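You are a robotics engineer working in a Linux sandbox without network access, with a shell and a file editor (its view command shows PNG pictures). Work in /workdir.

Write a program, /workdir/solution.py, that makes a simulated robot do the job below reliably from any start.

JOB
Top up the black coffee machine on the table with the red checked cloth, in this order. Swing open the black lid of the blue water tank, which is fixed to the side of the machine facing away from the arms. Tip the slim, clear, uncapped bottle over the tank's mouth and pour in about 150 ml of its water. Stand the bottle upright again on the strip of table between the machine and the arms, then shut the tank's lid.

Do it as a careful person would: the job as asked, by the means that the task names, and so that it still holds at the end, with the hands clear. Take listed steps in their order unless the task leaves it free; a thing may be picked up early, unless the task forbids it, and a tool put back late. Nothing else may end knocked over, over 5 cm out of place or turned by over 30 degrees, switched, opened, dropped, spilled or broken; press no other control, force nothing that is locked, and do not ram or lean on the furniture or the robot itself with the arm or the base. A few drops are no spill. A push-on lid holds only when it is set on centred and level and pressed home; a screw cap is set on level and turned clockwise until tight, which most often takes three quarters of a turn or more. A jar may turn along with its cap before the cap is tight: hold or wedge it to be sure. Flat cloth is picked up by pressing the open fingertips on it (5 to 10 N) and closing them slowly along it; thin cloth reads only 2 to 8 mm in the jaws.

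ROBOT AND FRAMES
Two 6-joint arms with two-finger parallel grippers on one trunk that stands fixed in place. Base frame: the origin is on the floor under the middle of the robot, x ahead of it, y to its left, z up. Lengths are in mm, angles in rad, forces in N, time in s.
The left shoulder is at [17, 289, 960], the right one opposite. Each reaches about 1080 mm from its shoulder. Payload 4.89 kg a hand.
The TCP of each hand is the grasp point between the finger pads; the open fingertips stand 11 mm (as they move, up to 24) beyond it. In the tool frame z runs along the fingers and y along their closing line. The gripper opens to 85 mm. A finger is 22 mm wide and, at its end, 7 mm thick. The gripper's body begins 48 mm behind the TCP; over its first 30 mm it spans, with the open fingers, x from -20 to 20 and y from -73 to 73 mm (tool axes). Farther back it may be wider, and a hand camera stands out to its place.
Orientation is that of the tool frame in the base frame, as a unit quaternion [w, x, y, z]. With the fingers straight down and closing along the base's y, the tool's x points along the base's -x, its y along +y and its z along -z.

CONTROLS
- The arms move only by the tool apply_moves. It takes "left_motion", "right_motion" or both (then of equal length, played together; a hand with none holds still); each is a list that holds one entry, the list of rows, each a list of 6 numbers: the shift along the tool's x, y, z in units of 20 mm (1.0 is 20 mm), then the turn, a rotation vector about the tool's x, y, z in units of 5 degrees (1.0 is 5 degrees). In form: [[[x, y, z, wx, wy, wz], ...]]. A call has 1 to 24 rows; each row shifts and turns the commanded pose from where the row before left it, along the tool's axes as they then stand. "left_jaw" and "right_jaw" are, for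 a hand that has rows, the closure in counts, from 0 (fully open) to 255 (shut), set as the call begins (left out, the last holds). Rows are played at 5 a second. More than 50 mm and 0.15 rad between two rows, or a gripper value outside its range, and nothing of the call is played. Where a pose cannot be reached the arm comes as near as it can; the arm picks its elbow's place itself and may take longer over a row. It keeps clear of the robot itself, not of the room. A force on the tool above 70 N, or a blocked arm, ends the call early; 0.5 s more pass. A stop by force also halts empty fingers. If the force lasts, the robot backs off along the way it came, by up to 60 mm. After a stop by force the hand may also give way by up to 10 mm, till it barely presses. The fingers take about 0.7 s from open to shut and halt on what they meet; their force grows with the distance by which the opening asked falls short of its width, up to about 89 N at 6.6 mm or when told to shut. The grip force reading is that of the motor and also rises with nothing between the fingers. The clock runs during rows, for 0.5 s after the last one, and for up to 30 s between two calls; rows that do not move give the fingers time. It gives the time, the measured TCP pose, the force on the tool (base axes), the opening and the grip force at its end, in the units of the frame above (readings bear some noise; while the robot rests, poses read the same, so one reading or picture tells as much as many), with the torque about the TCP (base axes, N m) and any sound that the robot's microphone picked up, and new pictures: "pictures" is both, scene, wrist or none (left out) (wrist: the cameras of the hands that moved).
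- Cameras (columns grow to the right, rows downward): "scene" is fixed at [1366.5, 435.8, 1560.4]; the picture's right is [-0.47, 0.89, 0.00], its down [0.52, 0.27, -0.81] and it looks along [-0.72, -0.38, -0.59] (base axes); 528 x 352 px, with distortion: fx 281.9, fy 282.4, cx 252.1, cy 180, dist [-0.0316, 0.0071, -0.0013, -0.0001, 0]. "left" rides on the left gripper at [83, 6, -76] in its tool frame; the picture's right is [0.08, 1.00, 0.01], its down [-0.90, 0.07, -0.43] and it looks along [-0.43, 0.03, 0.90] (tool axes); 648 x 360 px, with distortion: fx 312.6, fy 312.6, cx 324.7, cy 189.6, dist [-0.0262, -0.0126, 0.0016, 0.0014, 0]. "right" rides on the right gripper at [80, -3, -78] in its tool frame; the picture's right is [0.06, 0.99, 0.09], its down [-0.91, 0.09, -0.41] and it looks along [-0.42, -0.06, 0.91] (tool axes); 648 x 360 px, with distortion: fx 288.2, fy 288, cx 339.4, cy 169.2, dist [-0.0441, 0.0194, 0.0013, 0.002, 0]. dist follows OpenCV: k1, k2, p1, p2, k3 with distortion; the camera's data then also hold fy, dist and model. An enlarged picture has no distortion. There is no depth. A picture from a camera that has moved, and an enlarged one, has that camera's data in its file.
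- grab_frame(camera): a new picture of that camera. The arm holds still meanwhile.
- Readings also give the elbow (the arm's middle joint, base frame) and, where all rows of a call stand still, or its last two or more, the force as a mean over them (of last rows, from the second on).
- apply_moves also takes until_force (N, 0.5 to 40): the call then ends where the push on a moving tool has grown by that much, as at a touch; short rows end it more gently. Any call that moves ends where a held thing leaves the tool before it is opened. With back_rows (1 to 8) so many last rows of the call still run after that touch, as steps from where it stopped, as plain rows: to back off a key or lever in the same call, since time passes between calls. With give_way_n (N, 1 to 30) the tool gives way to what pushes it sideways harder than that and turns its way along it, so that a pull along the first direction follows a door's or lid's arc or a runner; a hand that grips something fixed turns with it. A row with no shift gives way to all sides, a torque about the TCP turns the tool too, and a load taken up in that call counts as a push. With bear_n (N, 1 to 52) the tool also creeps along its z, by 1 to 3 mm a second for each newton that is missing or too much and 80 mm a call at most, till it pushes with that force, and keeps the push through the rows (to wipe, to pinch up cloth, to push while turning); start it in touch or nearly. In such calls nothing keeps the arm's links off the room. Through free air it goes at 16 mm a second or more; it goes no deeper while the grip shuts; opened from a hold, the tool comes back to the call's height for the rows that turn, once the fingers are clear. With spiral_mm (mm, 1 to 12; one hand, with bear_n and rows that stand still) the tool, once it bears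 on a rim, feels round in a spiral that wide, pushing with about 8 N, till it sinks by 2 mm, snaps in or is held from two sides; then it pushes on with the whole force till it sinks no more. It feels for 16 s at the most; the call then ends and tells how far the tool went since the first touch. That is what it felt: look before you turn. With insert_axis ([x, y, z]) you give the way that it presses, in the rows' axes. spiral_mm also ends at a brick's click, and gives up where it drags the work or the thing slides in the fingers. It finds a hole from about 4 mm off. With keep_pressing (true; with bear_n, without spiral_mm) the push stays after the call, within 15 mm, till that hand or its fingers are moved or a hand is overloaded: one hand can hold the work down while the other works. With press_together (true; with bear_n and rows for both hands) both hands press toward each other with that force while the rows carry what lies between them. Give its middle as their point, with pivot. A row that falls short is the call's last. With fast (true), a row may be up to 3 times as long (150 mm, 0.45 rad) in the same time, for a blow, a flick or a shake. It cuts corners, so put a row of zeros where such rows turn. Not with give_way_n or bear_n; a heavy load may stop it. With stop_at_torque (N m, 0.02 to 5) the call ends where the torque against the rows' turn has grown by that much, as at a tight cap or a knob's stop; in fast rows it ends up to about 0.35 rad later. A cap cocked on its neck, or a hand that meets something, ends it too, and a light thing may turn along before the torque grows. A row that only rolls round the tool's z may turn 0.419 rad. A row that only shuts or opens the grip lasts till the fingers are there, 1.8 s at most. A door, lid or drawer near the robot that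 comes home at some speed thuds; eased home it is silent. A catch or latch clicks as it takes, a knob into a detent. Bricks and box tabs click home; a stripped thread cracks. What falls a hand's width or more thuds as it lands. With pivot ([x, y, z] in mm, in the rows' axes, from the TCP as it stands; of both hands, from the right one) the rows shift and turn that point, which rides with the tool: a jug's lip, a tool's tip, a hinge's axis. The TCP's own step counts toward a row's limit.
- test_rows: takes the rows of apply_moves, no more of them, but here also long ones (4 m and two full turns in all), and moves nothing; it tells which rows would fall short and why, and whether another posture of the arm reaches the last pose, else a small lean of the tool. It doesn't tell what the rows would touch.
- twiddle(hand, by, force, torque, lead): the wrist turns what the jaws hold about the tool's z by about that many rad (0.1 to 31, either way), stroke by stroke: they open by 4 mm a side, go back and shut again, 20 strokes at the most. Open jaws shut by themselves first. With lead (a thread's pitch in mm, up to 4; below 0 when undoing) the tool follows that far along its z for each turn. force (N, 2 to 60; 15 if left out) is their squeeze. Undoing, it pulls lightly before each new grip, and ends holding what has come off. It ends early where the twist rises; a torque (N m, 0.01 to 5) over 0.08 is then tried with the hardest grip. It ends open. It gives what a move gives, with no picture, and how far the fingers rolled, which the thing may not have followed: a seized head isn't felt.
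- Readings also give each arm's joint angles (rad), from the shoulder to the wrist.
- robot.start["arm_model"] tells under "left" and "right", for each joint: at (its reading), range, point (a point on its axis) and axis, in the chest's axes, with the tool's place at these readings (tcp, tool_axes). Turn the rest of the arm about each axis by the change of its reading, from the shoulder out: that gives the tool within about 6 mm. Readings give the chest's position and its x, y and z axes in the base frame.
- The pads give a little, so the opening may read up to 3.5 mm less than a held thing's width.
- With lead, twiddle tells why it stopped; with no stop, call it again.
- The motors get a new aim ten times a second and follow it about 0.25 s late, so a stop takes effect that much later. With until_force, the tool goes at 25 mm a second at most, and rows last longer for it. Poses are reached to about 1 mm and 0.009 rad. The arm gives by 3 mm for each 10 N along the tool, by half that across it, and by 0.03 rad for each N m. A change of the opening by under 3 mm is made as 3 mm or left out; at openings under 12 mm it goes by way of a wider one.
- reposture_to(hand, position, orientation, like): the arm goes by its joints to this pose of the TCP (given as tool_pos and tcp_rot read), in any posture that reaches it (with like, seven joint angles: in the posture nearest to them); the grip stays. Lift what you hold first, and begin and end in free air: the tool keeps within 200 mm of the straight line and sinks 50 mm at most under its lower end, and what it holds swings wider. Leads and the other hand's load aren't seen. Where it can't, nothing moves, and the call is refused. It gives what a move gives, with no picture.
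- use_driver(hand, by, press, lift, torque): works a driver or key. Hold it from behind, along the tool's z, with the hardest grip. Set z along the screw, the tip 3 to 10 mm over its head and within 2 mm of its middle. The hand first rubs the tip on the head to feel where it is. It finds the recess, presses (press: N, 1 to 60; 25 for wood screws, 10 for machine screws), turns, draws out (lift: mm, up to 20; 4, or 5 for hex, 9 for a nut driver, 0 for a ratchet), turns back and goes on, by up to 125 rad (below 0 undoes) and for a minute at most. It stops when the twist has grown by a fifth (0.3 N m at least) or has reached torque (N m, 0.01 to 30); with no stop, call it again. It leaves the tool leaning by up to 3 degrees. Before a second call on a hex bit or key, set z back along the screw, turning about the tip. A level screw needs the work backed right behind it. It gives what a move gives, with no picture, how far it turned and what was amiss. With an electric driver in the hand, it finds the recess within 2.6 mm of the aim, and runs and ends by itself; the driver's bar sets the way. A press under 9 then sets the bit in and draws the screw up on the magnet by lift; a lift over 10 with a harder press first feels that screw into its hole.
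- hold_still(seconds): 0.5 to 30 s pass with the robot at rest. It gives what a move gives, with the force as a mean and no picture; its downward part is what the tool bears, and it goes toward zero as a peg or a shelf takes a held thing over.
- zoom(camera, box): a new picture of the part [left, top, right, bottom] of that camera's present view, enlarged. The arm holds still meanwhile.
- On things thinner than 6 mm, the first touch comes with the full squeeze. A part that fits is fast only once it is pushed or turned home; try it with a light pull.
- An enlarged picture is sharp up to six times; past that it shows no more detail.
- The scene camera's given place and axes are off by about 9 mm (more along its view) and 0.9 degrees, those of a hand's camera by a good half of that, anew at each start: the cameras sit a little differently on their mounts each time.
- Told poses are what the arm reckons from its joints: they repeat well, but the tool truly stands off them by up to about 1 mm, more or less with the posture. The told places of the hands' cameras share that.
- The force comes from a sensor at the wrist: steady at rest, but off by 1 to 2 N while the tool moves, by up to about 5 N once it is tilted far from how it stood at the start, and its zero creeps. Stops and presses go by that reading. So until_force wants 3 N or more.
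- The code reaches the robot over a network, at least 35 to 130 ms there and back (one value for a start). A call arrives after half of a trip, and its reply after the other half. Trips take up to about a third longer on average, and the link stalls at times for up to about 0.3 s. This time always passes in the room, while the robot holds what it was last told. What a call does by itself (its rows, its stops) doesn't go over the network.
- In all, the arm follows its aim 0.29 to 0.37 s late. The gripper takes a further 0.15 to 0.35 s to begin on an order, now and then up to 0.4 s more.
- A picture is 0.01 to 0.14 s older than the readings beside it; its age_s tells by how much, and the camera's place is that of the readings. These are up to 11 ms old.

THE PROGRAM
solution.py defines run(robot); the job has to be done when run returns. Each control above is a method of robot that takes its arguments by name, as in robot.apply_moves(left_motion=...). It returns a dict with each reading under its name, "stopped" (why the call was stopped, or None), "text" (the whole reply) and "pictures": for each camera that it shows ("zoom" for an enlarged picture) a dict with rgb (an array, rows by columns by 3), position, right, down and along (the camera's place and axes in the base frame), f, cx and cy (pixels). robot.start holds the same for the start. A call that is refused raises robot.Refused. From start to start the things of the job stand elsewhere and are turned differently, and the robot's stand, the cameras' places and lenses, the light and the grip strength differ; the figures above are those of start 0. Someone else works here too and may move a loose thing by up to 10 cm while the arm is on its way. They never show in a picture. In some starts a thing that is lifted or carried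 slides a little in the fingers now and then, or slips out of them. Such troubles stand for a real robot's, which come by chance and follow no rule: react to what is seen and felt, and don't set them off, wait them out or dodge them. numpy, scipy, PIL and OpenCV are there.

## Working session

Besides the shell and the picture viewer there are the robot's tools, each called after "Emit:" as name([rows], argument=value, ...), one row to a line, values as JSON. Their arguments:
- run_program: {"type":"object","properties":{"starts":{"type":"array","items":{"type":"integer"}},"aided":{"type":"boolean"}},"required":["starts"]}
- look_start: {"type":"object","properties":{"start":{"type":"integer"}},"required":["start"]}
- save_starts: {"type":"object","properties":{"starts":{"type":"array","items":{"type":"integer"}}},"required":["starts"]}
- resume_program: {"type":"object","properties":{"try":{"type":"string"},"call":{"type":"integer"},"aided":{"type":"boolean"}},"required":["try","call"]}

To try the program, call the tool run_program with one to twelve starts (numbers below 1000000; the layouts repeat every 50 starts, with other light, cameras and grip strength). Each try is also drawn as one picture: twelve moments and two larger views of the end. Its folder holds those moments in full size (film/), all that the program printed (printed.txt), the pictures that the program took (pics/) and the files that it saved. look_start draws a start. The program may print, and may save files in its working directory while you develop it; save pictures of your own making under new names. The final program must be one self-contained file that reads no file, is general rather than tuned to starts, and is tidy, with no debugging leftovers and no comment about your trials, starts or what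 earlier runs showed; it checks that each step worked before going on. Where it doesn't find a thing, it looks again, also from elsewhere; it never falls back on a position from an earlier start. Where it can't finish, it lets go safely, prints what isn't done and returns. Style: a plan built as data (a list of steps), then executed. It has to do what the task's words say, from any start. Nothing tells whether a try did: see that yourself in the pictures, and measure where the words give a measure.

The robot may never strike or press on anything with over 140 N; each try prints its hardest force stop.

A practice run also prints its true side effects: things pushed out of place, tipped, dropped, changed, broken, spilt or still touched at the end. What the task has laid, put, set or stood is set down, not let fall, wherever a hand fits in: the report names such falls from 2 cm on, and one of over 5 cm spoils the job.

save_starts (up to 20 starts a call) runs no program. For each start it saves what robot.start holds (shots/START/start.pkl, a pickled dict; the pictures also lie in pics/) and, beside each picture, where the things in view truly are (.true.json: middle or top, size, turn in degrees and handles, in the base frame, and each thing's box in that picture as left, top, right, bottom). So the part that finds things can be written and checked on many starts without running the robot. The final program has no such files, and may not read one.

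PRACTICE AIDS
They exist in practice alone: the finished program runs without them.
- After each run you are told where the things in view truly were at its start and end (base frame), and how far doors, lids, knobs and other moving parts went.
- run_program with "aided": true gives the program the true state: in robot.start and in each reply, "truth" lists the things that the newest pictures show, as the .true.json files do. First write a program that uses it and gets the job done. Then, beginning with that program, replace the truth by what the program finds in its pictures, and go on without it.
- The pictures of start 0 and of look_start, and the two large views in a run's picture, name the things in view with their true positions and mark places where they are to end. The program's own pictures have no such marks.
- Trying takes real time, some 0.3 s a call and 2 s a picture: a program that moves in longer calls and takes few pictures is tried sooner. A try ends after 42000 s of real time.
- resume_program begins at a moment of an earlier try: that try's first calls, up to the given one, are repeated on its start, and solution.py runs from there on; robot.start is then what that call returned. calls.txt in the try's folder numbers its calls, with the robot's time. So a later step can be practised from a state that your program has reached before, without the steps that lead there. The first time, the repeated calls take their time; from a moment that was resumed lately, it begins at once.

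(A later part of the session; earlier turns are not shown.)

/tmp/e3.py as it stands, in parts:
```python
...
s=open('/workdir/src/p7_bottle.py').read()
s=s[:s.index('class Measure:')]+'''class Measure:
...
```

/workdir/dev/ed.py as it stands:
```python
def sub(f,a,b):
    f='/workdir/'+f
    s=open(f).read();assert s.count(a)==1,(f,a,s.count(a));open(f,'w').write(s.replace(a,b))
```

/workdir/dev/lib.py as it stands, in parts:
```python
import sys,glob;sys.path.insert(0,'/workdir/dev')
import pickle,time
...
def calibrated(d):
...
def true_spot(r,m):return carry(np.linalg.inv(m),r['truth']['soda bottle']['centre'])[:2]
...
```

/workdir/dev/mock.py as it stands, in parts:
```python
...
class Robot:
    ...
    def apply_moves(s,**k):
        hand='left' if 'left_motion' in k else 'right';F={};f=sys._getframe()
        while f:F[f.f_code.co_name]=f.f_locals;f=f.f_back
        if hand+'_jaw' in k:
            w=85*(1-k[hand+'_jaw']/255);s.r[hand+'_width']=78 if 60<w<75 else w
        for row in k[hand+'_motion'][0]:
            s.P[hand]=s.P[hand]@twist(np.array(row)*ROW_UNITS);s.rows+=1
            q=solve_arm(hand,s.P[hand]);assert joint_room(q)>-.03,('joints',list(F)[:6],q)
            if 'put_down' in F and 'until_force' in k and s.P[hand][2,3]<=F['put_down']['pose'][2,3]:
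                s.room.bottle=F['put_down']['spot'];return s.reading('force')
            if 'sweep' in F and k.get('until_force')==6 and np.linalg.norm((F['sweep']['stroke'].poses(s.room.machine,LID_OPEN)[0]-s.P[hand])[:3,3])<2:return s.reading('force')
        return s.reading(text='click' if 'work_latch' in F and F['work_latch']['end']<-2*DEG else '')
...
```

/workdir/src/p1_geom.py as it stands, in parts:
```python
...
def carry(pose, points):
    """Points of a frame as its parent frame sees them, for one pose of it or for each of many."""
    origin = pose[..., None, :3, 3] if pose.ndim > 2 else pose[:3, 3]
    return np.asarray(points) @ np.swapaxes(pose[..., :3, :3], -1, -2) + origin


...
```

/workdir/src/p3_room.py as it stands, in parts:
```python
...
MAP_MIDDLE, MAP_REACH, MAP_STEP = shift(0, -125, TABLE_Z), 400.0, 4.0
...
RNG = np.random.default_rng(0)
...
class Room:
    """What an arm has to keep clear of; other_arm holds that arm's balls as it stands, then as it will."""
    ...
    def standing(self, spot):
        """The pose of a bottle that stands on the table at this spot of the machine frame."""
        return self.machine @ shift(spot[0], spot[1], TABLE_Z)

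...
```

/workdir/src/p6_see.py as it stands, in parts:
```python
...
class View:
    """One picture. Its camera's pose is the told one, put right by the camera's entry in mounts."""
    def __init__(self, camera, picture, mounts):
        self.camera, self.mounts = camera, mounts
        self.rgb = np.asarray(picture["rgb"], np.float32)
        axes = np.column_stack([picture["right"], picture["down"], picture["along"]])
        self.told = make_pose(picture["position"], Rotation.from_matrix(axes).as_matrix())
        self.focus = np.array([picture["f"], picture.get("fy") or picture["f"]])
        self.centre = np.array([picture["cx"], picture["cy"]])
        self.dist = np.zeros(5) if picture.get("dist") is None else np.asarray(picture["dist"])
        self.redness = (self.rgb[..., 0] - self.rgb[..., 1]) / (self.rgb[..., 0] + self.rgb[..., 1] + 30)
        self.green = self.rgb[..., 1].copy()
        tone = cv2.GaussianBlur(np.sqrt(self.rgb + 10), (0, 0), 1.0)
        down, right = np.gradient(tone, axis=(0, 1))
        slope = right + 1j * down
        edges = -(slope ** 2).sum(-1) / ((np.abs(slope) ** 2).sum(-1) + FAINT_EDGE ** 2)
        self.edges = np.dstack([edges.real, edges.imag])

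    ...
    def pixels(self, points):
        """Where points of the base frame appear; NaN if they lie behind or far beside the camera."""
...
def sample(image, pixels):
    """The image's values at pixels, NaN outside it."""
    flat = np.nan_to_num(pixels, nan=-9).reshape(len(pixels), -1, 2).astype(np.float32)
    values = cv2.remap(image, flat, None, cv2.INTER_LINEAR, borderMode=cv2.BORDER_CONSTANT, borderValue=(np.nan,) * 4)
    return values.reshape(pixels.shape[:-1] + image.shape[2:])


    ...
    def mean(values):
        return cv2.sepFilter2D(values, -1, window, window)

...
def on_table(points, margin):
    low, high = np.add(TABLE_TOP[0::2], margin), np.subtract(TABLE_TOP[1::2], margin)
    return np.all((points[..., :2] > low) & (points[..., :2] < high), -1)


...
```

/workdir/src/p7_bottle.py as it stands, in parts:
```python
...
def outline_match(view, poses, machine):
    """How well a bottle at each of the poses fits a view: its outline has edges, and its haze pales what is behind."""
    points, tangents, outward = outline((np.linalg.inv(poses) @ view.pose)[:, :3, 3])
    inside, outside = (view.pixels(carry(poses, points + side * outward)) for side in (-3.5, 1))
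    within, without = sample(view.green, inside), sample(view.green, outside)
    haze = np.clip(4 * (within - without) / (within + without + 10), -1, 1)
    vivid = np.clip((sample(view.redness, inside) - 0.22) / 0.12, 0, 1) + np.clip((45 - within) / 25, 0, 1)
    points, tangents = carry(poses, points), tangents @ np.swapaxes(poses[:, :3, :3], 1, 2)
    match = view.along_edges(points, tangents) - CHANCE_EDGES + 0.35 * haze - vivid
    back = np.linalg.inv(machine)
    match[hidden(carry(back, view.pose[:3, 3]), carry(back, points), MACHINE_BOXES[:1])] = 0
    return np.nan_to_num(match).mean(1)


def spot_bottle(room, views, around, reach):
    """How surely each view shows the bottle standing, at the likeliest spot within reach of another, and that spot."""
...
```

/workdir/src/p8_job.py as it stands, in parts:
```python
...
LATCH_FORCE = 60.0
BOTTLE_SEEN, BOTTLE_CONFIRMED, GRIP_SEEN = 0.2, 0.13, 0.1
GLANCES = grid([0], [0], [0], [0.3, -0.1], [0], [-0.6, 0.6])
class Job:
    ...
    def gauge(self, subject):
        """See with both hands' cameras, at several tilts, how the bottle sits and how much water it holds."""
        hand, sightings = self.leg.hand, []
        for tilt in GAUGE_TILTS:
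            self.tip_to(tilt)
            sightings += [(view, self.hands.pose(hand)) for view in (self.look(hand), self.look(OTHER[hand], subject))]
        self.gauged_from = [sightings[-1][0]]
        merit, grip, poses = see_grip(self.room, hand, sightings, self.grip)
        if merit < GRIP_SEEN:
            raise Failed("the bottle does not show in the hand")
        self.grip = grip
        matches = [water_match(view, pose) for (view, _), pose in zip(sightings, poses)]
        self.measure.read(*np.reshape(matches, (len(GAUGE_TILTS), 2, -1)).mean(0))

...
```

```bash
cd /workdir && cat > /tmp/e6.py <<'E'
import sys;sys.path.insert(0,'/workdir/dev')
from ed import sub
sub('src/p7_bottle.py','its outline has edges, and its haze pales what is behind."""','its outline has edges, and it tints what is behind."""')
sub('src/p7_bottle.py','''    inside, outside = (view.pixels(carry(poses, points + side * outward)) for side in (-3.5, 1))
    within, without = sample(view.green, inside), sample(view.green, outside)
    haze = np.clip(4 * (within - without) / (within + without + 10), -1, 1)
    vivid = np.clip((sample(view.redness, inside) - 0.22) / 0.12, 0, 1) + np.clip((45 - within) / 25, 0, 1)
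''','''    inside, outside = (sample(view.redness, view.pixels(carry(poses, points + side * outward))) for side in (-3.5, 1))
    tint = 0.3 * np.clip(20 * (outside - inside), -1, 1) - np.clip((inside - 0.22) / 0.12, 0, 1)
''')
sub('src/p7_bottle.py','+ 0.35 * haze - vivid','+ tint')
sub('src/p6_see.py','''        self.green = self.rgb[..., 1].copy()
''','')
E
python /tmp/e6.py; cd dev; export OMP_NUM_THREADS=1 OPENBLAS_NUM_THREADS=1; cat > t_cue3.py <<'E'
from lib import *
F=[];Q=[];A=[]
for d in sorted(glob.glob('../runs/'+sys.argv[1]+'*')):
    R,m,mounts=calibrated(d[8:]);room=Room(m)
    S=[r for r in R if r['tag']=='survey'][-8:];V=[View(r['camera'],r['picture'],mounts) for r in S]
    me,sp=spot_bottle(room,V,MAP_MIDDLE[:2,3],250);b=true_spot(S[-1],m)
    C=RNG.uniform([-250,-375],[250,125],(9000,2));C=C[np.linalg.norm(C-b,axis=1)>50];P=room.standing(C.T);M=np.array([outline_match(v,P,m) for v in V]);k=M.mean(0).argmax()
    print(d[-3:],np.sort(me)[::-1][:4],'%.2f'%me.mean(),sp-b,'rival %.2f'%M[:,k].mean(),C[k].round(),np.sort(M[:,k])[-2],flush=True)
    for r in R:
        if r['tag'] in('find_bottle','sees_bottle'):
            v=View(r['camera'],r['picture'],mounts);b=true_spot(r,m);e=(np.linalg.inv(m)@v.pose)[:2,3]
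            C=b+RNG.uniform(-200,200,(7000,2));u,w=C-e,b-e;du,dw=np.linalg.norm(u,axis=1),np.linalg.norm(w)
            C=C[(np.arccos(np.clip(u@w/du/dw,-1,1))>np.arcsin(np.minimum(45/du,1))+np.arcsin(45/dw))&on_table(C,0)]
            if len(C):s=outline_match(v,room.standing(C.T),m);F.append(s.max());Q.append(np.percentile(s,98))
            me,sp=spot_bottle(room,[v],b+RNG.normal(size=2)*4,130);A.append([me[0],(sp-b)@w/dw,(sp-b)@[w[1],-w[0]]/dw])
A=np.array(A);print('false',np.sort(F)[-6:],np.median(F),'p98',np.sort(Q)[-4:]);print('true',np.sort(A[:,0])[:5],'rms',np.sqrt((A**2).mean(0)),'max',np.abs(A).max(0))
E
(python t_cue3.py 017 > /tmp/a.txt &  python t_cue3.py 019 > /tmp/b.txt; wait); cat /tmp/a.txt /tmp/b.txt
```

```text
101 [0.8  0.51 0.48 0.46] 0.40 [-3.53  1.38] rival 0.09 [-221. -347.] 0.2327364278406038
103 [0.55 0.53 0.52 0.5 ] 0.37 [0.95 0.58] rival 0.08 [-4. 83.] 0.1575741521522606
105 [0.75 0.65 0.57 0.48] 0.45 [-0.33 -0.21] rival 0.08 [75. 70.] 0.14763903273089876
106 [0.64 0.6  0.52 0.52] 0.49 [-0.73 -0.87] rival 0.07 [76. 74.] 0.1476143954897233
108 [0.59 0.58 0.54 0.49] 0.46 [1.76 0.3 ] rival 0.07 [-4. 86.] 0.18512387966117644
110 [0.57 0.49 0.45 0.38] 0.36 [-2.77  0.81] rival 0.07 [20. 97.] 0.11874194869543907
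111 [0.5  0.48 0.45 0.41] 0.38 [0.15 0.23] rival 0.05 [74. 74.] 0.10777088258836894
112 [0.65 0.57 0.54 0.5 ] 0.47 [-0.37  0.84] rival 0.05 [ 45. 117.] 0.17867349270772026
113 [0.6  0.59 0.57 0.51] 0.44 [-1.41  0.13] rival 0.06 [-246. -338.] 0.2269996124236599
114 [0.59 0.57 0.56 0.48] 0.46 [ 0.71 -0.45] rival 0.08 [-91. -81.] 0.11654044194793635
118 [0.56 0.56 0.39 0.35] 0.37 [0.58 2.52] rival 0.08 [ 18. 114.] 0.23004548713958875
125 [0.6  0.54 0.49 0.47] 0.41 [-0.52  0.1 ] rival 0.05 [69. 85.] 0.13047456355277584
false [0.19 0.19 0.19 0.19 0.2  0.22] 0.10865050716284011 p98 [0.08 0.08 0.08 0.09]
true [0.39 0.4  0.42 0.42 0.43] rms [0.61 3.06 0.81] max [0.82 7.31 2.12]
201 [0.78 0.77 0.64 0.48] 0.52 [-0.8  -1.04] rival 0.05 [ 36. 115.] 0.1895411129369053
202 [0.53 0.51 0.43 0.28] 0.27 [1.12 0.89] rival 0.11 [-148. -131.] 0.18501359293809158
204 [0.63 0.56 0.52 0.49] 0.48 [-0.41  1.12] rival 0.06 [ 28. 113.] 0.18337317757600965
207 [0.72 0.58 0.57 0.5 ] 0.43 [-0.77 -0.21] rival 0.08 [ 42. 122.] 0.22714419962583945
213 [0.52 0.51 0.49 0.48] 0.45 [-1.1  -2.69] rival 0.09 [-242. -332.] 0.23821811413120927
216 [0.7  0.51 0.49 0.42] 0.43 [ 1.04 -0.46] rival 0.08 [ 22. 121.] 0.1919462491664428
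217 [0.51 0.49 0.47 0.47] 0.35 [-0.63  0.19] rival 0.09 [ 28. 108.] 0.19200250714796724
219 [0.66 0.57 0.55 0.49] 0.48 [ 0.35 -2.05] rival 0.06 [11. 89.] 0.16474443494995633
220 [0.56 0.53 0.53 0.5 ] 0.50 [1.66 0.28] rival 0.08 [-100. -114.] 0.12777848199080863
225 [0.49 0.49 0.48 0.48] 0.37 [-2.22  1.13] rival 0.05 [75. 75.] 0.1172967388527621
228 [0.6  0.59 0.54 0.53] 0.29 [ 54.96 -26.17] rival 0.15 [-141. -286.] 0.3949510885349826
229 [0.53 0.51 0.45 0.42] 0.41 [ 1.39 -0.36] rival 0.08 [ 43. 119.] 0.19599235647710636
false [0.16 0.18 0.18 0.19 0.2  0.23] 0.10241210007713168 p98 [0.07 0.07 0.08 0.08]
true [0.34 0.37 0.38 0.41 0.47] rms [0.62 2.66 0.99] max [0.86 7.92 2.67]
```

```bash
cd /workdir && sed -i 's/BOTTLE_SEEN, BOTTLE_CONFIRMED, GRIP_SEEN = 0.2, 0.13, 0.1/BOTTLE_SEEN, BOTTLE_CONFIRMED = 0.26, 0.16/; s/merit < GRIP_SEEN/merit < BOTTLE_CONFIRMED/' src/p8_job.py && cd dev && sed -i "s/if 'put_down' in F and/if 'lower' in F and/; s/F\['put_down'\]\['pose'\]/F['lower']['pose']/" mock.py && export OMP_NUM_THREADS=1 OPENBLAS_NUM_THREADS=1; (python mock.py $(seq 0 14) > /tmp/a.txt 2>&1 & python mock.py $(seq 15 29) > /tmp/b.txt 2>&1; wait); cat /tmp/a.txt /tmp/b.txt | cut -c1-320
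```

```text
0 33s 999 0.61 0.52 r75/19u*[-170. -317.] tip 0.86 watch b84 d340 down34 0.89 0.34 | ok 
1 33s 1146 -0.02 0.65 l90/13d*[-171. -347.] l75/19u[-195. -317.] tip 0.36 watch b-133 d374 down32 l75/19u[-195. -317.] -0.13 0.75 | ok 
2 34s 977 0.62 0.42 r75/19u*[-170. -317.] tip 0.85 watch b77 d340 down27 0.87 0.03 | ok 
3 35s 998 0.64 0.52 r75/19u*[-195. -317.] tip 0.85 watch b77 d340 down21 0.86 0.26 | ok 
4 23s 867 -0.50 0.66 l75/19u*[-120. -317.] tip 0.86 watch b33 d478 down41 -0.65 0.61 | ok 
5 27s 901 0.49 0.66 l75/19u*[-195. -317.] tip 0.89 watch b43 d454 down39 -0.01 0.62 | ok 
6 42s 1056 -3.17 0.50 r105/25d*[-195. -317.] tip 0.84 watch b-34 d590 down25 -3.32 0.55 | ok 
7 24s 917 -0.44 0.38 l75/19u*[-157. -333.] tip 0.87 watch b34 d478 down31 -0.66 0.51 | ok 
8 27s 934 0.38 0.65 l75/19u*[-120. -317.] tip 0.88 watch b36 d340 down39 -0.30 0.60 | ok 
9 36s 988 0.64 0.56 r75/13u*[-170. -317.] tip 0.85 watch b85 d366 down33 0.87 0.50 | ok 
10 24s 914 0.45 0.54 l75/13u*[-120. -317.] tip 0.85 watch b34 d589 down14 -0.04 0.56 | ok 
11 24s 903 -0.45 0.42 l75/19u*[-145. -317.] tip 0.87 watch b30 d398 down38 -0.65 0.47 | ok 
12 22s 955 0.21 0.37 l75/19u*[-147. -315.] tip 0.88 watch b38 d447 down38 -0.65 0.39 | ok 
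13 39s 1196 -3.17 0.64 l90/25d[205. -77.] r105/19d*[-145. -317.] tip 0.93 watch b147 d416 down-4 -3.34 0.80 | ok 
14 23s 906 0.63 -3.17 l90/25d*[-195. -317.] tip 0.93 watch b-144 d592 down-15 0.54 -3.33 | ok 
15 26s 909 0.37 0.56 l75/19u*[-195. -317.] tip 0.89 watch b33 d396 down27 -0.36 0.59 | ok 
16 22s 888 0.22 0.44 l75/19u*[-170. -317.] tip 0.88 watch b23 d380 down34 -0.59 0.57 | ok 
17 41s 1077 -3.17 0.57 r90/25d*[-170. -317.] tip 0.82 watch b-36 d635 down10 -3.33 0.56 | ok 
18 25s 916 0.24 0.54 l75/5u*[-120. -317.] tip 0.80 watch b-30 d508 down-1 -0.26 0.56 | ok 
19 30s 939 0.46 -3.17 l75/19u*[-120. -317.] tip 0.91 watch b-130 d426 down-2 0.43 -3.32 | ok 
20 25s 971 0.64 0.06 l90/25d*[-120. -317.] tip 0.91 watch b141 d485 down45 0.79 -0.59 | ok 
21 25s 877 -0.64 0.63 l75/19u*[-170. -317.] tip 0.87 watch b17 d405 down17 -0.71 0.56 | ok 
22 28s 868 -0.19 0.66 l75/19u*[-145. -317.] tip 0.87 watch b33 d398 down43 -0.69 0.69 | ok 
23 29s 978 0.22 0.63 l75/19u*[-145. -317.] tip 0.89 watch b33 d534 down20 -0.03 0.65 | ok 
24 35s 999 0.64 0.52 r75/19u*[-202. -313.] tip 0.85 watch b76 d340 down25 0.88 0.41 | ok 
25 38s 1311 -2.02 0.45 l90/25d[-195.   83.] r90/25d*[-195.   83.] l90/25d[-120. -317.] tip 0.94 watch b-59 d451 down8 l90/25d[-120. -317.] -1.44 0.90 | ok 
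26 23s 873 0.41 0.62 l75/19u*[-120. -317.] tip 0.87 watch b37 d417 down35 -0.10 0.63 | ok 
27 30s 987 0.59 0.52 r75/19u*[-167. -307.] tip 0.85 watch b85 d340 down16 0.88 0.57 | ok 
28 22s 985 0.65 -3.17 l90/25d*[-145. -317.] tip 0.93 watch b-146 d475 down-20 0.53 -3.32 | ok 
29 25s 913 0.14 0.44 l90/25d*[-120. -317.] tip 0.87 watch b33 d432 down32 -0.65 0.42 | ok 
```

```bash
cd /workdir; ls; wc -l src/*; cat src/p1*.py src/p2*.py
```

```text
dev
pics
runs
shots
solution.py
src
src_bak1
src_bak2
start0
   80 src/p1_geom.py
  120 src/p2_arm.py
  185 src/p3_room.py
   88 src/p4_hands.py
  275 src/p5_choose.py
  198 src/p6_see.py
  184 src/p7_bottle.py
  425 src/p8_job.py
 1555 total
"""Top up the coffee machine: open the tank, pour 150 ml, stand the bottle back, shut the tank.

Lengths are in mm, angles in rad, forces in N, volumes in ml.
Machine frame: the origin lies on the lid's hinge, x runs along the hinge toward the machine's
back, y points from the machine toward the tank, z is up.
Bottle frame: the origin is the middle of its foot, z runs toward its mouth.
"""
import itertools
from dataclasses import dataclass, replace
from functools import partial

import cv2
import numpy as np
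from scipy import ndimage, optimize
from scipy.sparse.csgraph import dijkstra
from scipy.spatial.transform import Rotation

DEG = np.pi / 180
X, Y, Z = np.eye(3)


class Failed(Exception):
    """A step could not be done."""


# ---------------------------------------------------------------- geometry

def turn(axis, angle):
    """Pose(s) turned about the coordinate axis 0, 1 or 2."""
    angle = np.asarray(angle, float)
    pose = np.zeros(angle.shape + (4, 4))
    i, j = (axis + 1) % 3, (axis + 2) % 3
    pose[..., axis, axis] = pose[..., 3, 3] = 1
    pose[..., i, i] = pose[..., j, j] = np.cos(angle)
    pose[..., j, i] = np.sin(angle)
    pose[..., i, j] = -np.sin(angle)
    return pose


def shift(x, y, z):
    """Pose(s) shifted along the axes."""
    offset = np.stack(np.broadcast_arrays(x, y, z), -1)
    pose = np.tile(np.eye(4), offset.shape[:-1] + (1, 1))
    pose[..., :3, 3] = offset
    return pose


def make_pose(position, axes):
    pose = np.eye(4)
    pose[:3, :3], pose[:3, 3] = axes, position
    return pose


def twist(vector):
    """The pose of a shift and a rotation vector."""
    return make_pose(vector[:3], Rotation.from_rotvec(vector[3:]).as_matrix())


def step_between(a, b):
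    """Shift and rotation vector that lead from pose(s) a to b, in a's axes."""
    step = np.linalg.inv(a) @ b
    return np.concatenate([step[..., :3, 3], Rotation.from_matrix(step[..., :3, :3]).as_rotvec()], -1)


def carry(pose, points):
    """Points of a frame as its parent frame sees them, for one pose of it or for each of many."""
    origin = pose[..., None, :3, 3] if pose.ndim > 2 else pose[:3, 3]
    return np.asarray(points) @ np.swapaxes(pose[..., :3, :3], -1, -2) + origin


def straight(a, b, mm=30.0, rad=0.1):
    """Poses on the straight way from a (left out) to b."""
    step = step_between(a, b)
    count = int(np.ceil(max(np.linalg.norm(step[:3]) / mm, np.linalg.norm(step[3:]) / rad, 1)))
    return np.array([a @ twist(step * k / count) for k in range(1, count + 1)])


def grid(*axes):
    """All combinations of the axes' values, one to a row."""
    return np.array(list(itertools.product(*axes)), float)


# ---------------------------------------------------------------- the arms

SIDES = {"left": 1, "right": -1}
OTHER = {"left": "right", "right": "left"}
UPPER_ARM, FOREARM, WRIST_SIDE, WRIST_LINK, HAND_LENGTH = 425.0, 392.0, 134.0, 100.0, 242.0
JOINT_LOW = np.array([-2.967, -1.658, 0.035, -1.152, -2.967, -3.054])
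JOINT_HIGH = np.array([2.967, 1.955, 2.862, 4.765, 2.967, 3.054])
FINGERS_DOWN = turn(1, np.pi)
OPEN = 85.0


def shoulder(hand):
    return np.array([60.0, 420.0 * SIDES[hand], 960.0])


def arm_links(hand, joints):
    """Frames of the upper arm, forearm, wrist and tool."""
    s, q = SIDES[hand], np.moveaxis(np.asarray(joints), -1, 0)
    upper = shift(*shoulder(hand)) @ turn(2, -s * q[0]) @ turn(1, q[1])
    fore = upper @ shift(0, 0, UPPER_ARM) @ turn(1, q[2])
    wrist = fore @ shift(0, -s * WRIST_SIDE, FOREARM) @ turn(1, -q[3])
    tool = (wrist @ shift(WRIST_LINK, 0, 0) @ turn(0, s * (q[4] - np.pi / 2)) @ turn(2, s * q[5])
            @ (FINGERS_DOWN @ shift(0, 0, HAND_LENGTH)))
    return upper, fore, wrist, tool


def tool_pose(hand, joints):
    return arm_links(hand, joints)[3]


def solve_arm(hand, pose):
    """Joint angles for tool pose(s), with the elbow up and the wrist unflipped; NaN out of reach."""
    s = SIDES[hand]
    wrist = pose[..., :3, 3] - HAND_LENGTH * pose[..., :3, 2] - shoulder(hand)
    radius = np.hypot(wrist[..., 0], wrist[..., 1])
    with np.errstate(invalid="ignore"):
        heading = np.arctan2(wrist[..., 1], wrist[..., 0]) + s * np.arcsin(WRIST_SIDE / radius)
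        rest = turn(2, -heading) @ pose @ FINGERS_DOWN
        bend = np.arcsin(np.clip(-rest[..., 1, 2], -1, 1))
        pitch = np.arctan2(rest[..., 0, 2], rest[..., 2, 2])
        rest = turn(0, -bend) @ turn(1, -pitch) @ rest
        out = np.sqrt(radius ** 2 - WRIST_SIDE ** 2) - WRIST_LINK * np.cos(pitch)
        up = wrist[..., 2] + WRIST_LINK * np.sin(pitch)
        elbow = np.arccos((out ** 2 + up ** 2 - UPPER_ARM ** 2 - FOREARM ** 2) / (2 * UPPER_ARM * FOREARM))
    lean = np.arctan2(out, up) - np.arctan2(FOREARM * np.sin(elbow), UPPER_ARM + FOREARM * np.cos(elbow))
    nod = (lean + elbow - pitch + 1.335) % (2 * np.pi) - 1.335
    roll = s * np.arctan2(rest[..., 1, 0], rest[..., 0, 0])
    return np.stack([-s * heading, lean, elbow, nod, s * bend + np.pi / 2, roll], -1)


def joint_room(joints):
    """How far the joints stay from their limits and from the arm's singular postures."""
    _, lean, elbow, nod, bend, _ = np.moveaxis(joints, -1, 0)
    out = UPPER_ARM * np.sin(lean) + FOREARM * np.sin(lean + elbow) + WRIST_LINK * np.cos(lean + elbow - nod)
    room = np.minimum(joints - JOINT_LOW, JOINT_HIGH - joints).min(-1) - 0.03
    return np.nan_to_num(np.minimum.reduce([room, elbow - 0.2, bend - 0.17, (out - 120) / 400]), nan=-1.0)


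def ball_chain(a, b, radius, count):
    return np.c_[np.linspace(a, b, count), np.full(count, float(radius))]


def hand_balls(width, pads=True):
    """Balls (x, y, z, radius) that cover a hand at this opening, in its tool frame."""
    y = width / 2 + 8
    swing = np.arcsin((y - 13) / 57)
    z = 57 * np.cos(swing) - 77.5
    knuckle = np.array([31 + 32 * np.cos(0.6 - swing), 32 * np.sin(0.6 - swing) - 83.5])
    quarter = [[12, y, z - 1, 9], [5, y + 16, z - 5, 11], [12, y / 2 + 6, z / 2 - 39, 11]]
    if pads:
        quarter += [[6, y - 4, z + 40, 6.5], [6, y - 4, z + 22, 7]]
    half = np.vstack([quarter, np.multiply(quarter, [-1, 1, 1, 1]),
                      [[0, *knuckle, 15], [0, *(knuckle + [y + 16, z - 5]) / 2, 15], [0, 20, -86, 26]]])
    middle = [[0, 0, -112, 42], [0, 0, -145, 42], [0, 0, -178, 42], [0, 0, -210, 42],
              [84, 0, -88, 25], [55, 0, -105, 16], [-42, 0, -82, 21], [-42, 0, -104, 21]]
    return np.vstack([half, half * [1, -1, 1, 1], middle])


def place_balls(frames, balls):
    centres = carry(frames, balls[:, :3])
    return np.concatenate([centres, np.broadcast_to(balls[:, 3:], centres.shape[:-1] + (1,))], -1)


def arm_balls(hand, joints, tool_balls):
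    """Balls that cover the upper arm, forearm, wrist and tool, in the base frame."""
    s = SIDES[hand]
    upper = np.vstack([ball_chain([0, 0, 0], [0, -s * 150, 0], 68, 3),
                       ball_chain([0, -s * 138, 70], [0, -s * 138, 355], 50, 6),
                       ball_chain([0, -s * 150, UPPER_ARM], [0, -s * 10, UPPER_ARM], 66, 3)])
    fore = ball_chain([0, -s * 7, 70], [0, -s * 7, FOREARM - 55], 44, 6)
    wrist = np.vstack([ball_chain([0, s * 145, 0], [0, s * 45, 0], 48, 3), ball_chain([-15, 0, 0], [100, 0, 0], 50, 3)])
    return [place_balls(f, b) for f, b in zip(arm_links(hand, joints), (upper, fore, wrist, tool_balls))]


def ball_gap(a, b):
    """Least gap between two sets of balls."""
    squares = ((a[..., :3] ** 2).sum(-1)[..., :, None] + (b[..., :3] ** 2).sum(-1)[..., None, :]
               - 2 * a[..., :3] @ np.swapaxes(b[..., :3], -1, -2))
    return (np.sqrt(np.abs(squares)) - a[..., :, None, 3] - b[..., None, :, 3]).min((-1, -2))


def box_gap(balls, boxes):
    """Least gap between balls and boxes (x from, to, y from, to, z from, to)."""
    gap = np.inf
    for box in np.asarray(boxes, float):
        outside = np.maximum(np.maximum(box[0::2] - balls[..., :3], balls[..., :3] - box[1::2]), 0)
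        gap = np.minimum(gap, (np.sqrt(np.einsum("...i,...i", outside, outside)) - balls[..., 3]).min(-1))
    return gap


def hidden(eyes, points, boxes):
    """Whether boxes lie between eyes and points, all in one frame."""
    ray = points - eyes + 1e-6
    blocked = np.zeros(ray.shape[:-1], bool)
    for box in np.asarray(boxes, float):
        a, b = (box[0::2] - eyes) / ray, (box[1::2] - eyes) / ray
        blocked |= np.minimum(a, b).max(-1).clip(0) < np.maximum(a, b).min(-1).clip(None, 1)
    return blocked
```

```bash
cd /workdir; cat src/p3*.py src/p4*.py
```

```text
# ---------------------------------------------------------------- the things and the free space

TABLE_Z = -347.5
TABLE_TOP = (-277.0, 273.0, -393.0, 143.0)
STRIP = (-245.0, 235.0, -377.0, -257.0)
TABLE_BOX = [-300, 296, -415, 165, -1100, TABLE_Z]
MACHINE_BOXES = [
    [-82, 138, -222, 0, TABLE_Z, 22],        # housing
    [-212, -70, -168, -18, TABLE_Z, -285],   # drip tray
    [-160, -80, -132, -52, TABLE_Z, -195],   # cup on the tray
    [-185, -70, -142, -42, -160, -28],       # brewing head
    [-10, 60, -240, -200, -170, -100],       # power knob
    [-80, 76, -100, -18, 0, 212],            # stacked cups
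    [-80, 140, -212, -118, 0, 108],          # cup, sugar and stirrers
]
CLUTTER_HEIGHT = 32.0
MAP_MIDDLE, MAP_REACH, MAP_STEP = shift(0, -125, TABLE_Z), 400.0, 4.0
TANK_BOX = [-56, 120, -5, 112, TABLE_Z, -17]
STAND_BOXES = [[-110, 170, -550, 550, 735, 800], [-80, 25, -40, 40, 0, 1500], [-130, 60, -110, 110, 1450, 1800],
               [-15, 135, 345, 495, 790, 960], [-15, 135, -495, -345, 790, 960],
               [-900, -250, -2e3, 2e3, 0, 3e3], [-900, 2e3, 900, 2e3, 0, 3e3], [-900, 2e3, -2e3, -900, 0, 3e3]]
VAN = turn(2, 53 * DEG)
VAN_BOXES = [
    [-4000, -595, -2700, -735, -1100, 1500],   # body of the van beside the table
    [-600, -40, -1200, -985, -500, 1500],      # its open rear door
    [-4000, -845, -750, -550, 170, 420],       # ledge of its hatch
    [-4000, -1400, -750, 0, 640, 1500],        # awning
]
MOUTH = np.array([32.0, 53.0, -17.0])
MOUTH_RADII = np.array([84.0, 55.0])
LID_OPEN = 80 * DEG
LID_BOXES = [[-59, 123, 0, 116, -14, 0], [-14, 76, 116, 139, -13, -1]]
HANDLE_MIDDLE, HANDLE_HALF, HANDLE_RADIUS = np.array([31.0, 133.0, -7.0]), 39.5, 5.5
BOTTLE_HEIGHT, BOTTLE_RADIUS, NECK_RADIUS = 195.0, 39.0, 19.0
BOTTLE_SHAPE = np.array([[0, 33.5], [9, 40.0], [130, 40.0], [175, 20.0], [195, 20.0]])
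FACET = 36 * DEG
BOTTLE_BALLS = np.vstack([ball_chain([0, 0, 42], [0, 0, 122], 42, 4), [[0, 0, 158, 29], [0, 0, 182, 23]],
                          [[27 * np.cos(a), 27 * np.sin(a), 13, 14] for a in np.arange(8) * np.pi / 4]])
CLEARANCE, OWN_CLEARANCE = 30.0, 21.0
CARRY_TILT, MOST_TILT = 45 * DEG, 102 * DEG
JOINT_WEIGHTS = np.array([1.6, 1.6, 1.2, 0.7, 0.7, 0.4])
RNG = np.random.default_rng(0)


@dataclass
class Room:
    """What an arm has to keep clear of; other_arm holds that arm's balls as it stands, then as it will."""
    machine: np.ndarray
    lid_angles: tuple = (0.0, 20 * DEG, 40 * DEG)
    bottle: np.ndarray = None
    clutter: np.ndarray = None
    other_arm: tuple = ()

    def standing(self, spot):
        """The pose of a bottle that stands on the table at this spot of the machine frame."""
        return self.machine @ shift(spot[0], spot[1], TABLE_Z)

    def elbow_room(self, spots):
        """Distance from spots of the machine frame to the nearest part of the table not seen bare."""
        if self.clutter is None:
            return np.zeros(spots.shape[:-1])
        cells = np.clip((spots - MAP_MIDDLE[:2, 3] + MAP_REACH) // MAP_STEP, 0, len(self.clutter) - 1).astype(int)
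        return self.clutter[cells[..., 0], cells[..., 1]]

    def block(self, spot):
        """Count a spot of the table as not bare."""
        cells = floor_plan(MAP_MIDDLE, MAP_REACH, MAP_STEP)[..., :2]
        self.clutter = np.minimum(self.clutter, np.maximum(np.linalg.norm(cells - spot, axis=-1) - BOTTLE_RADIUS, 0))

    def hides(self, eyes, points):
        """Whether the machine or the other arm lies between eyes and points of the machine frame."""
        blocked = hidden(eyes, points, MACHINE_BOXES + [TANK_BOX])
        for lid in turn(0, -np.array(self.lid_angles)):
            blocked |= hidden(carry(lid, eyes), carry(lid, points), LID_BOXES)
        ray = eyes - points
        for *centre, radius in place_balls(np.linalg.inv(self.machine), self.other_arm[0]):
            if radius > 12:
                share = np.clip(((centre - points) * ray).sum(-1) / (ray * ray).sum(-1), 0, 1)
                blocked |= np.linalg.norm(points + share[..., None] * ray - centre, axis=-1) < radius
        return blocked

    def gap(self, hand, joints, tool_balls):
        """Least distance from the arm to anything else, for each set of joint angles."""
        upper, fore, wrist, tool = arm_balls(hand, joints, tool_balls)
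        balls = np.concatenate([upper[..., 5:, :], fore, wrist, tool], -2)
        own = [box_gap(balls, STAND_BOXES), ball_gap(np.concatenate([wrist, tool], -2), upper),
               ball_gap(tool, np.concatenate([fore, wrist[..., :1, :]], -2))]
        own += [ball_gap(balls, other) for other in self.other_arm]
        gaps = [2 * (np.minimum.reduce(own) - OWN_CLEARANCE)]
        if self.bottle is not None:
            gaps.append(ball_gap(balls, place_balls(self.standing(self.bottle), BOTTLE_BALLS[:6])))
        balls[..., :3] = carry(np.linalg.inv(self.machine), balls[..., :3])
        above = np.maximum(balls[..., 2] - TABLE_Z - CLUTTER_HEIGHT, 0)
        gaps.append((np.hypot(self.elbow_room(balls[..., :2]), above) - balls[..., 3]).min(-1))
        gaps.append(box_gap(balls, MACHINE_BOXES + [TABLE_BOX, TANK_BOX]))
        gaps.append(box_gap(balls @ VAN, VAN_BOXES) - 10)
        gaps += [box_gap(balls @ turn(0, angle), LID_BOXES) for angle in self.lid_angles]
        return np.minimum.reduce(gaps)

    def rate(self, hand, paths, tool_balls):
        """Joint angles along paths of tool poses, with each path's least joint room and least gap."""
        joints = solve_arm(hand, paths)
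        room = joint_room(joints).min(-1)
        if paths.shape[1] > 1:
            room[np.abs(np.diff(joints, axis=1)).max((1, 2)) > 0.7] = -1
        gap = np.full(len(paths), -np.inf)
        reached = np.flatnonzero(room > 0)
        for part in np.array_split(reached, len(reached) // 100 + 1):
            if len(part):
                gap[part] = self.gap(hand, joints[part], tool_balls).min(-1)
        return joints, room, gap

    def route(self, hand, start, goal, tool_balls, grip=None):
        """Joint waypoints from start to goal through free space; a bottle held by grip stays fairly upright."""
        ends = np.array([start, goal])
        least_room = min(0.02, joint_room(ends).min() - 0.005)
        end_gaps = self.gap(hand, ends, tool_balls)

        def advance(a, b, clearance):
            """The farthest posture that the straight way from a to b reaches."""
            line = np.linspace(a, b, int(np.abs((b - a) * JOINT_WEIGHTS).sum() / 0.05) + 2)
            for first in range(1, len(line), 16):
                joints = line[first:first + 16]
                away = np.linalg.norm((joints[:, None] - ends) * JOINT_WEIGHTS, axis=-1)
                needed = np.minimum(clearance, (end_gaps - 2 + 50 * away ** 2).min(-1))
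                free = (self.gap(hand, joints, tool_balls) >= needed) & (joint_room(joints) > least_room)
                if grip is not None:
                    free &= tool_pose(hand, joints)[:, 2, :3] @ grip[2, :3] > np.cos(CARRY_TILT + 5 * DEG)
                if not free.all():
                    return line[first + np.argmin(free) - 1]
            return b

        for clearance in (CLEARANCE, 0.7 * CLEARANCE, 0.4 * CLEARANCE):
            ways = (connect(start, goal, self.postures(hand, ends, grip), partial(advance, clearance=clearance))
                    for _ in range(3))
            ways = list(itertools.takewhile(bool, ways))
            if ways:
                return min(ways, key=lambda way: np.linalg.norm(np.diff(way, axis=0) * JOINT_WEIGHTS, axis=1).sum())
        raise Failed(f"the {hand} arm finds no free way")

    def postures(self, hand, ends, grip, count=6000):
        """Random postures: around and between two ends, and with the bottle upright anywhere about the machine."""
        share = np.clip(RNG.uniform(-0.5, 1.5, (count, 1)), 0, 1)
        spread = RNG.uniform(0.1, 1.0, (count, 1)) * RNG.normal(size=(count, 6)) / JOINT_WEIGHTS
        joints = ends[0] + share * (ends[1] - ends[0]) + spread
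        if grip is not None:
            x, y, z, spin = RNG.uniform([-550, -700, -300, 0], [550, 450, 350, 2 * np.pi], (count, 4)).T
            joints = np.vstack([joints, solve_arm(hand, self.machine @ shift(x, y, z) @ turn(2, spin) @ grip)])
            joints = joints[tool_pose(hand, joints)[:, 2, :3] @ grip[2, :3] > np.cos(CARRY_TILT)]
        return RNG.permutation(joints[joint_room(joints) > 0.05])[:1200]


def connect(start, goal, targets, advance):
    """Grow a tree of free moves from either end toward the targets till the two meet."""
    def grow(tree, target):
        tips = np.array([branch[-1] for branch in tree])
        branch = tree[np.linalg.norm((tips - target) * JOINT_WEIGHTS, axis=1).argmin()]
        reached = advance(branch[-1], target)
        if reached is not target:
            reached = 0.8 * reached + 0.2 * branch[-1]
        tree.append(branch + [reached])
        return reached

    if advance(start, goal) is goal:
        return [start, goal]
    trees = [[[start]], [[goal]]]
    for k, target in enumerate(targets):
        tip = grow(trees[k % 2], target)
        if grow(trees[1 - k % 2], tip) is tip:
            return shorten(trees[0][-1] + trees[1][-1][-2::-1], advance)
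    return None


def shorten(way, advance):
    """Cut the corners of a way wherever that is free."""
    for _ in range(4):
        dense = [q for a, b in zip(way, way[1:]) for q in np.linspace(a, b, 5)[:-1]] + way[-1:]
        here, way = 0, dense[:1]
        while here < len(dense) - 1:
            here = next(k for k in range(len(dense) - 1, here, -1)
                        if k == here + 1 or advance(dense[here], dense[k]) is dense[k])
            way.insert(0, dense[here])
    return way


# ---------------------------------------------------------------- driving the robot

ROW_UNITS = np.array([20.0] * 3 + [5 * DEG] * 3)
SHUT = 0.0
ABOVE_MIDDLE = 6 * DEG


class Hands:
    """The robot's controls in terms of poses."""

    def __init__(self, robot):
        self.robot = robot
        self.reading = robot.start
        self.aim = {hand: self.pose(hand) for hand in SIDES}

    def pose(self, hand):
        w, x, y, z = self.reading[hand + "_tcp_rot"]
        return make_pose(self.reading[hand + "_tool_pos"], Rotation.from_quat([x, y, z, w]).as_matrix())

    def joints(self, hand):
        return np.delete(np.array(self.reading[hand + "_joint angles"], float), 2)

    def width(self, hand):
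        return self.reading[hand + "_width"]

    def force(self, hand, seconds=0.5):
        """The mean force on a hand at rest."""
        self.reading = self.robot.hold_still(seconds=seconds)
        return np.array(self.reading[hand + "_mean force"])

    def follow(self, hand, poses, **options):
        """Play one row for each pose; returns why the robot stopped early, or None."""
        for part in np.array_split(poses, -(-len(poses) // 24)):
            rows = step_between(np.concatenate([[self.aim[hand]], part[:-1]]), part) / ROW_UNITS
            motion = {hand + "_motion": [rows.tolist()]}
            if "fall short" in self.robot.test_rows(**motion)["text"]:
                raise Failed(f"the {hand} arm cannot go the way that was planned")
            self.reading = self.robot.apply_moves(**motion, **options)
            stopped = self.reading["stopped"]
            if not stopped and "out of reach" in self.reading["text"]:
                stopped = "out of reach"
            self.aim[hand] = self.pose(hand) if stopped else part[-1]
            if stopped:
                return stopped
        return None

    def glide(self, hand, goals, mm=25.0, rad=0.08, **options):
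        """Go straight from goal to goal, by at most mm and rad a row."""
        corners = [self.aim[hand], *goals]
        poses = np.concatenate([straight(a, b, mm, rad) for a, b in zip(corners, corners[1:])])
        return self.follow(hand, poses, **options)

    def swing(self, hand, waypoints, pace=1.0):
        """Go from waypoint to waypoint by the joints, easing in and out of every call."""
        self.aim[hand] = self.pose(hand)
        for a, b in zip(waypoints, waypoints[1:]):
            fine = tool_pose(hand, np.linspace(a, b, 400))
            steps = step_between(fine[:-1], fine[1:])
            effort = np.maximum(np.linalg.norm(steps[:, :3], axis=1) / 38, np.linalg.norm(steps[:, 3:], axis=1) / 0.115)
            effort = np.r_[0, np.cumsum(np.maximum(effort, np.abs(b - a).max() / 399 / 0.13))] / pace
            calls = int(effort[-1] / 21) + 1
            count = int(effort[-1] / calls) + 3
            speed = np.tile(np.minimum(np.minimum(np.arange(count) + 1, count - np.arange(count)), 3), calls)
            share = np.interp(np.cumsum(speed) / speed.sum() * effort[-1], effort, np.linspace(0, 1, 400))
            for poses in np.split(tool_pose(hand, a + share[:, None] * (b - a)), calls):
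                stopped = self.follow(hand, poses)
                if stopped or np.linalg.norm(step_between(self.pose(hand), poses[-1])[:3]) > 12:
                    raise Failed(f"the {hand} arm did not get through: {stopped or 'it is off its way'}")

    def look(self, camera):
        self.reading = self.robot.hold_still(seconds=0.5)
        return self.robot.grab_frame(camera=camera)["pictures"][camera]

    def look_closer(self, camera, span):
        """An enlarged picture that spans this angle, about the place where subjects are put."""
        first = self.robot.start["pictures"][camera]
        size = np.array(first["rgb"].shape[1::-1])
        half = size / 2 * min(span * first["f"] / size[1], 1)
        middle = np.clip([first["cx"], first["cy"] - first["f"] * np.tan(ABOVE_MIDDLE)], half, size - half)
        box = np.r_[middle - half, middle + half].round().astype(int).tolist()
        self.reading = self.robot.hold_still(seconds=0.5)
        return self.robot.zoom(camera=camera, box=box)["pictures"]["zoom"]

    def set_jaw(self, hand, width):
        counts = int(np.clip(round(255 * (1 - width / OPEN)), 0, 255))
        self.reading = self.robot.apply_moves(**{hand + "_motion": [[[0.0] * 6] * 3], hand + "_jaw": counts})
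```

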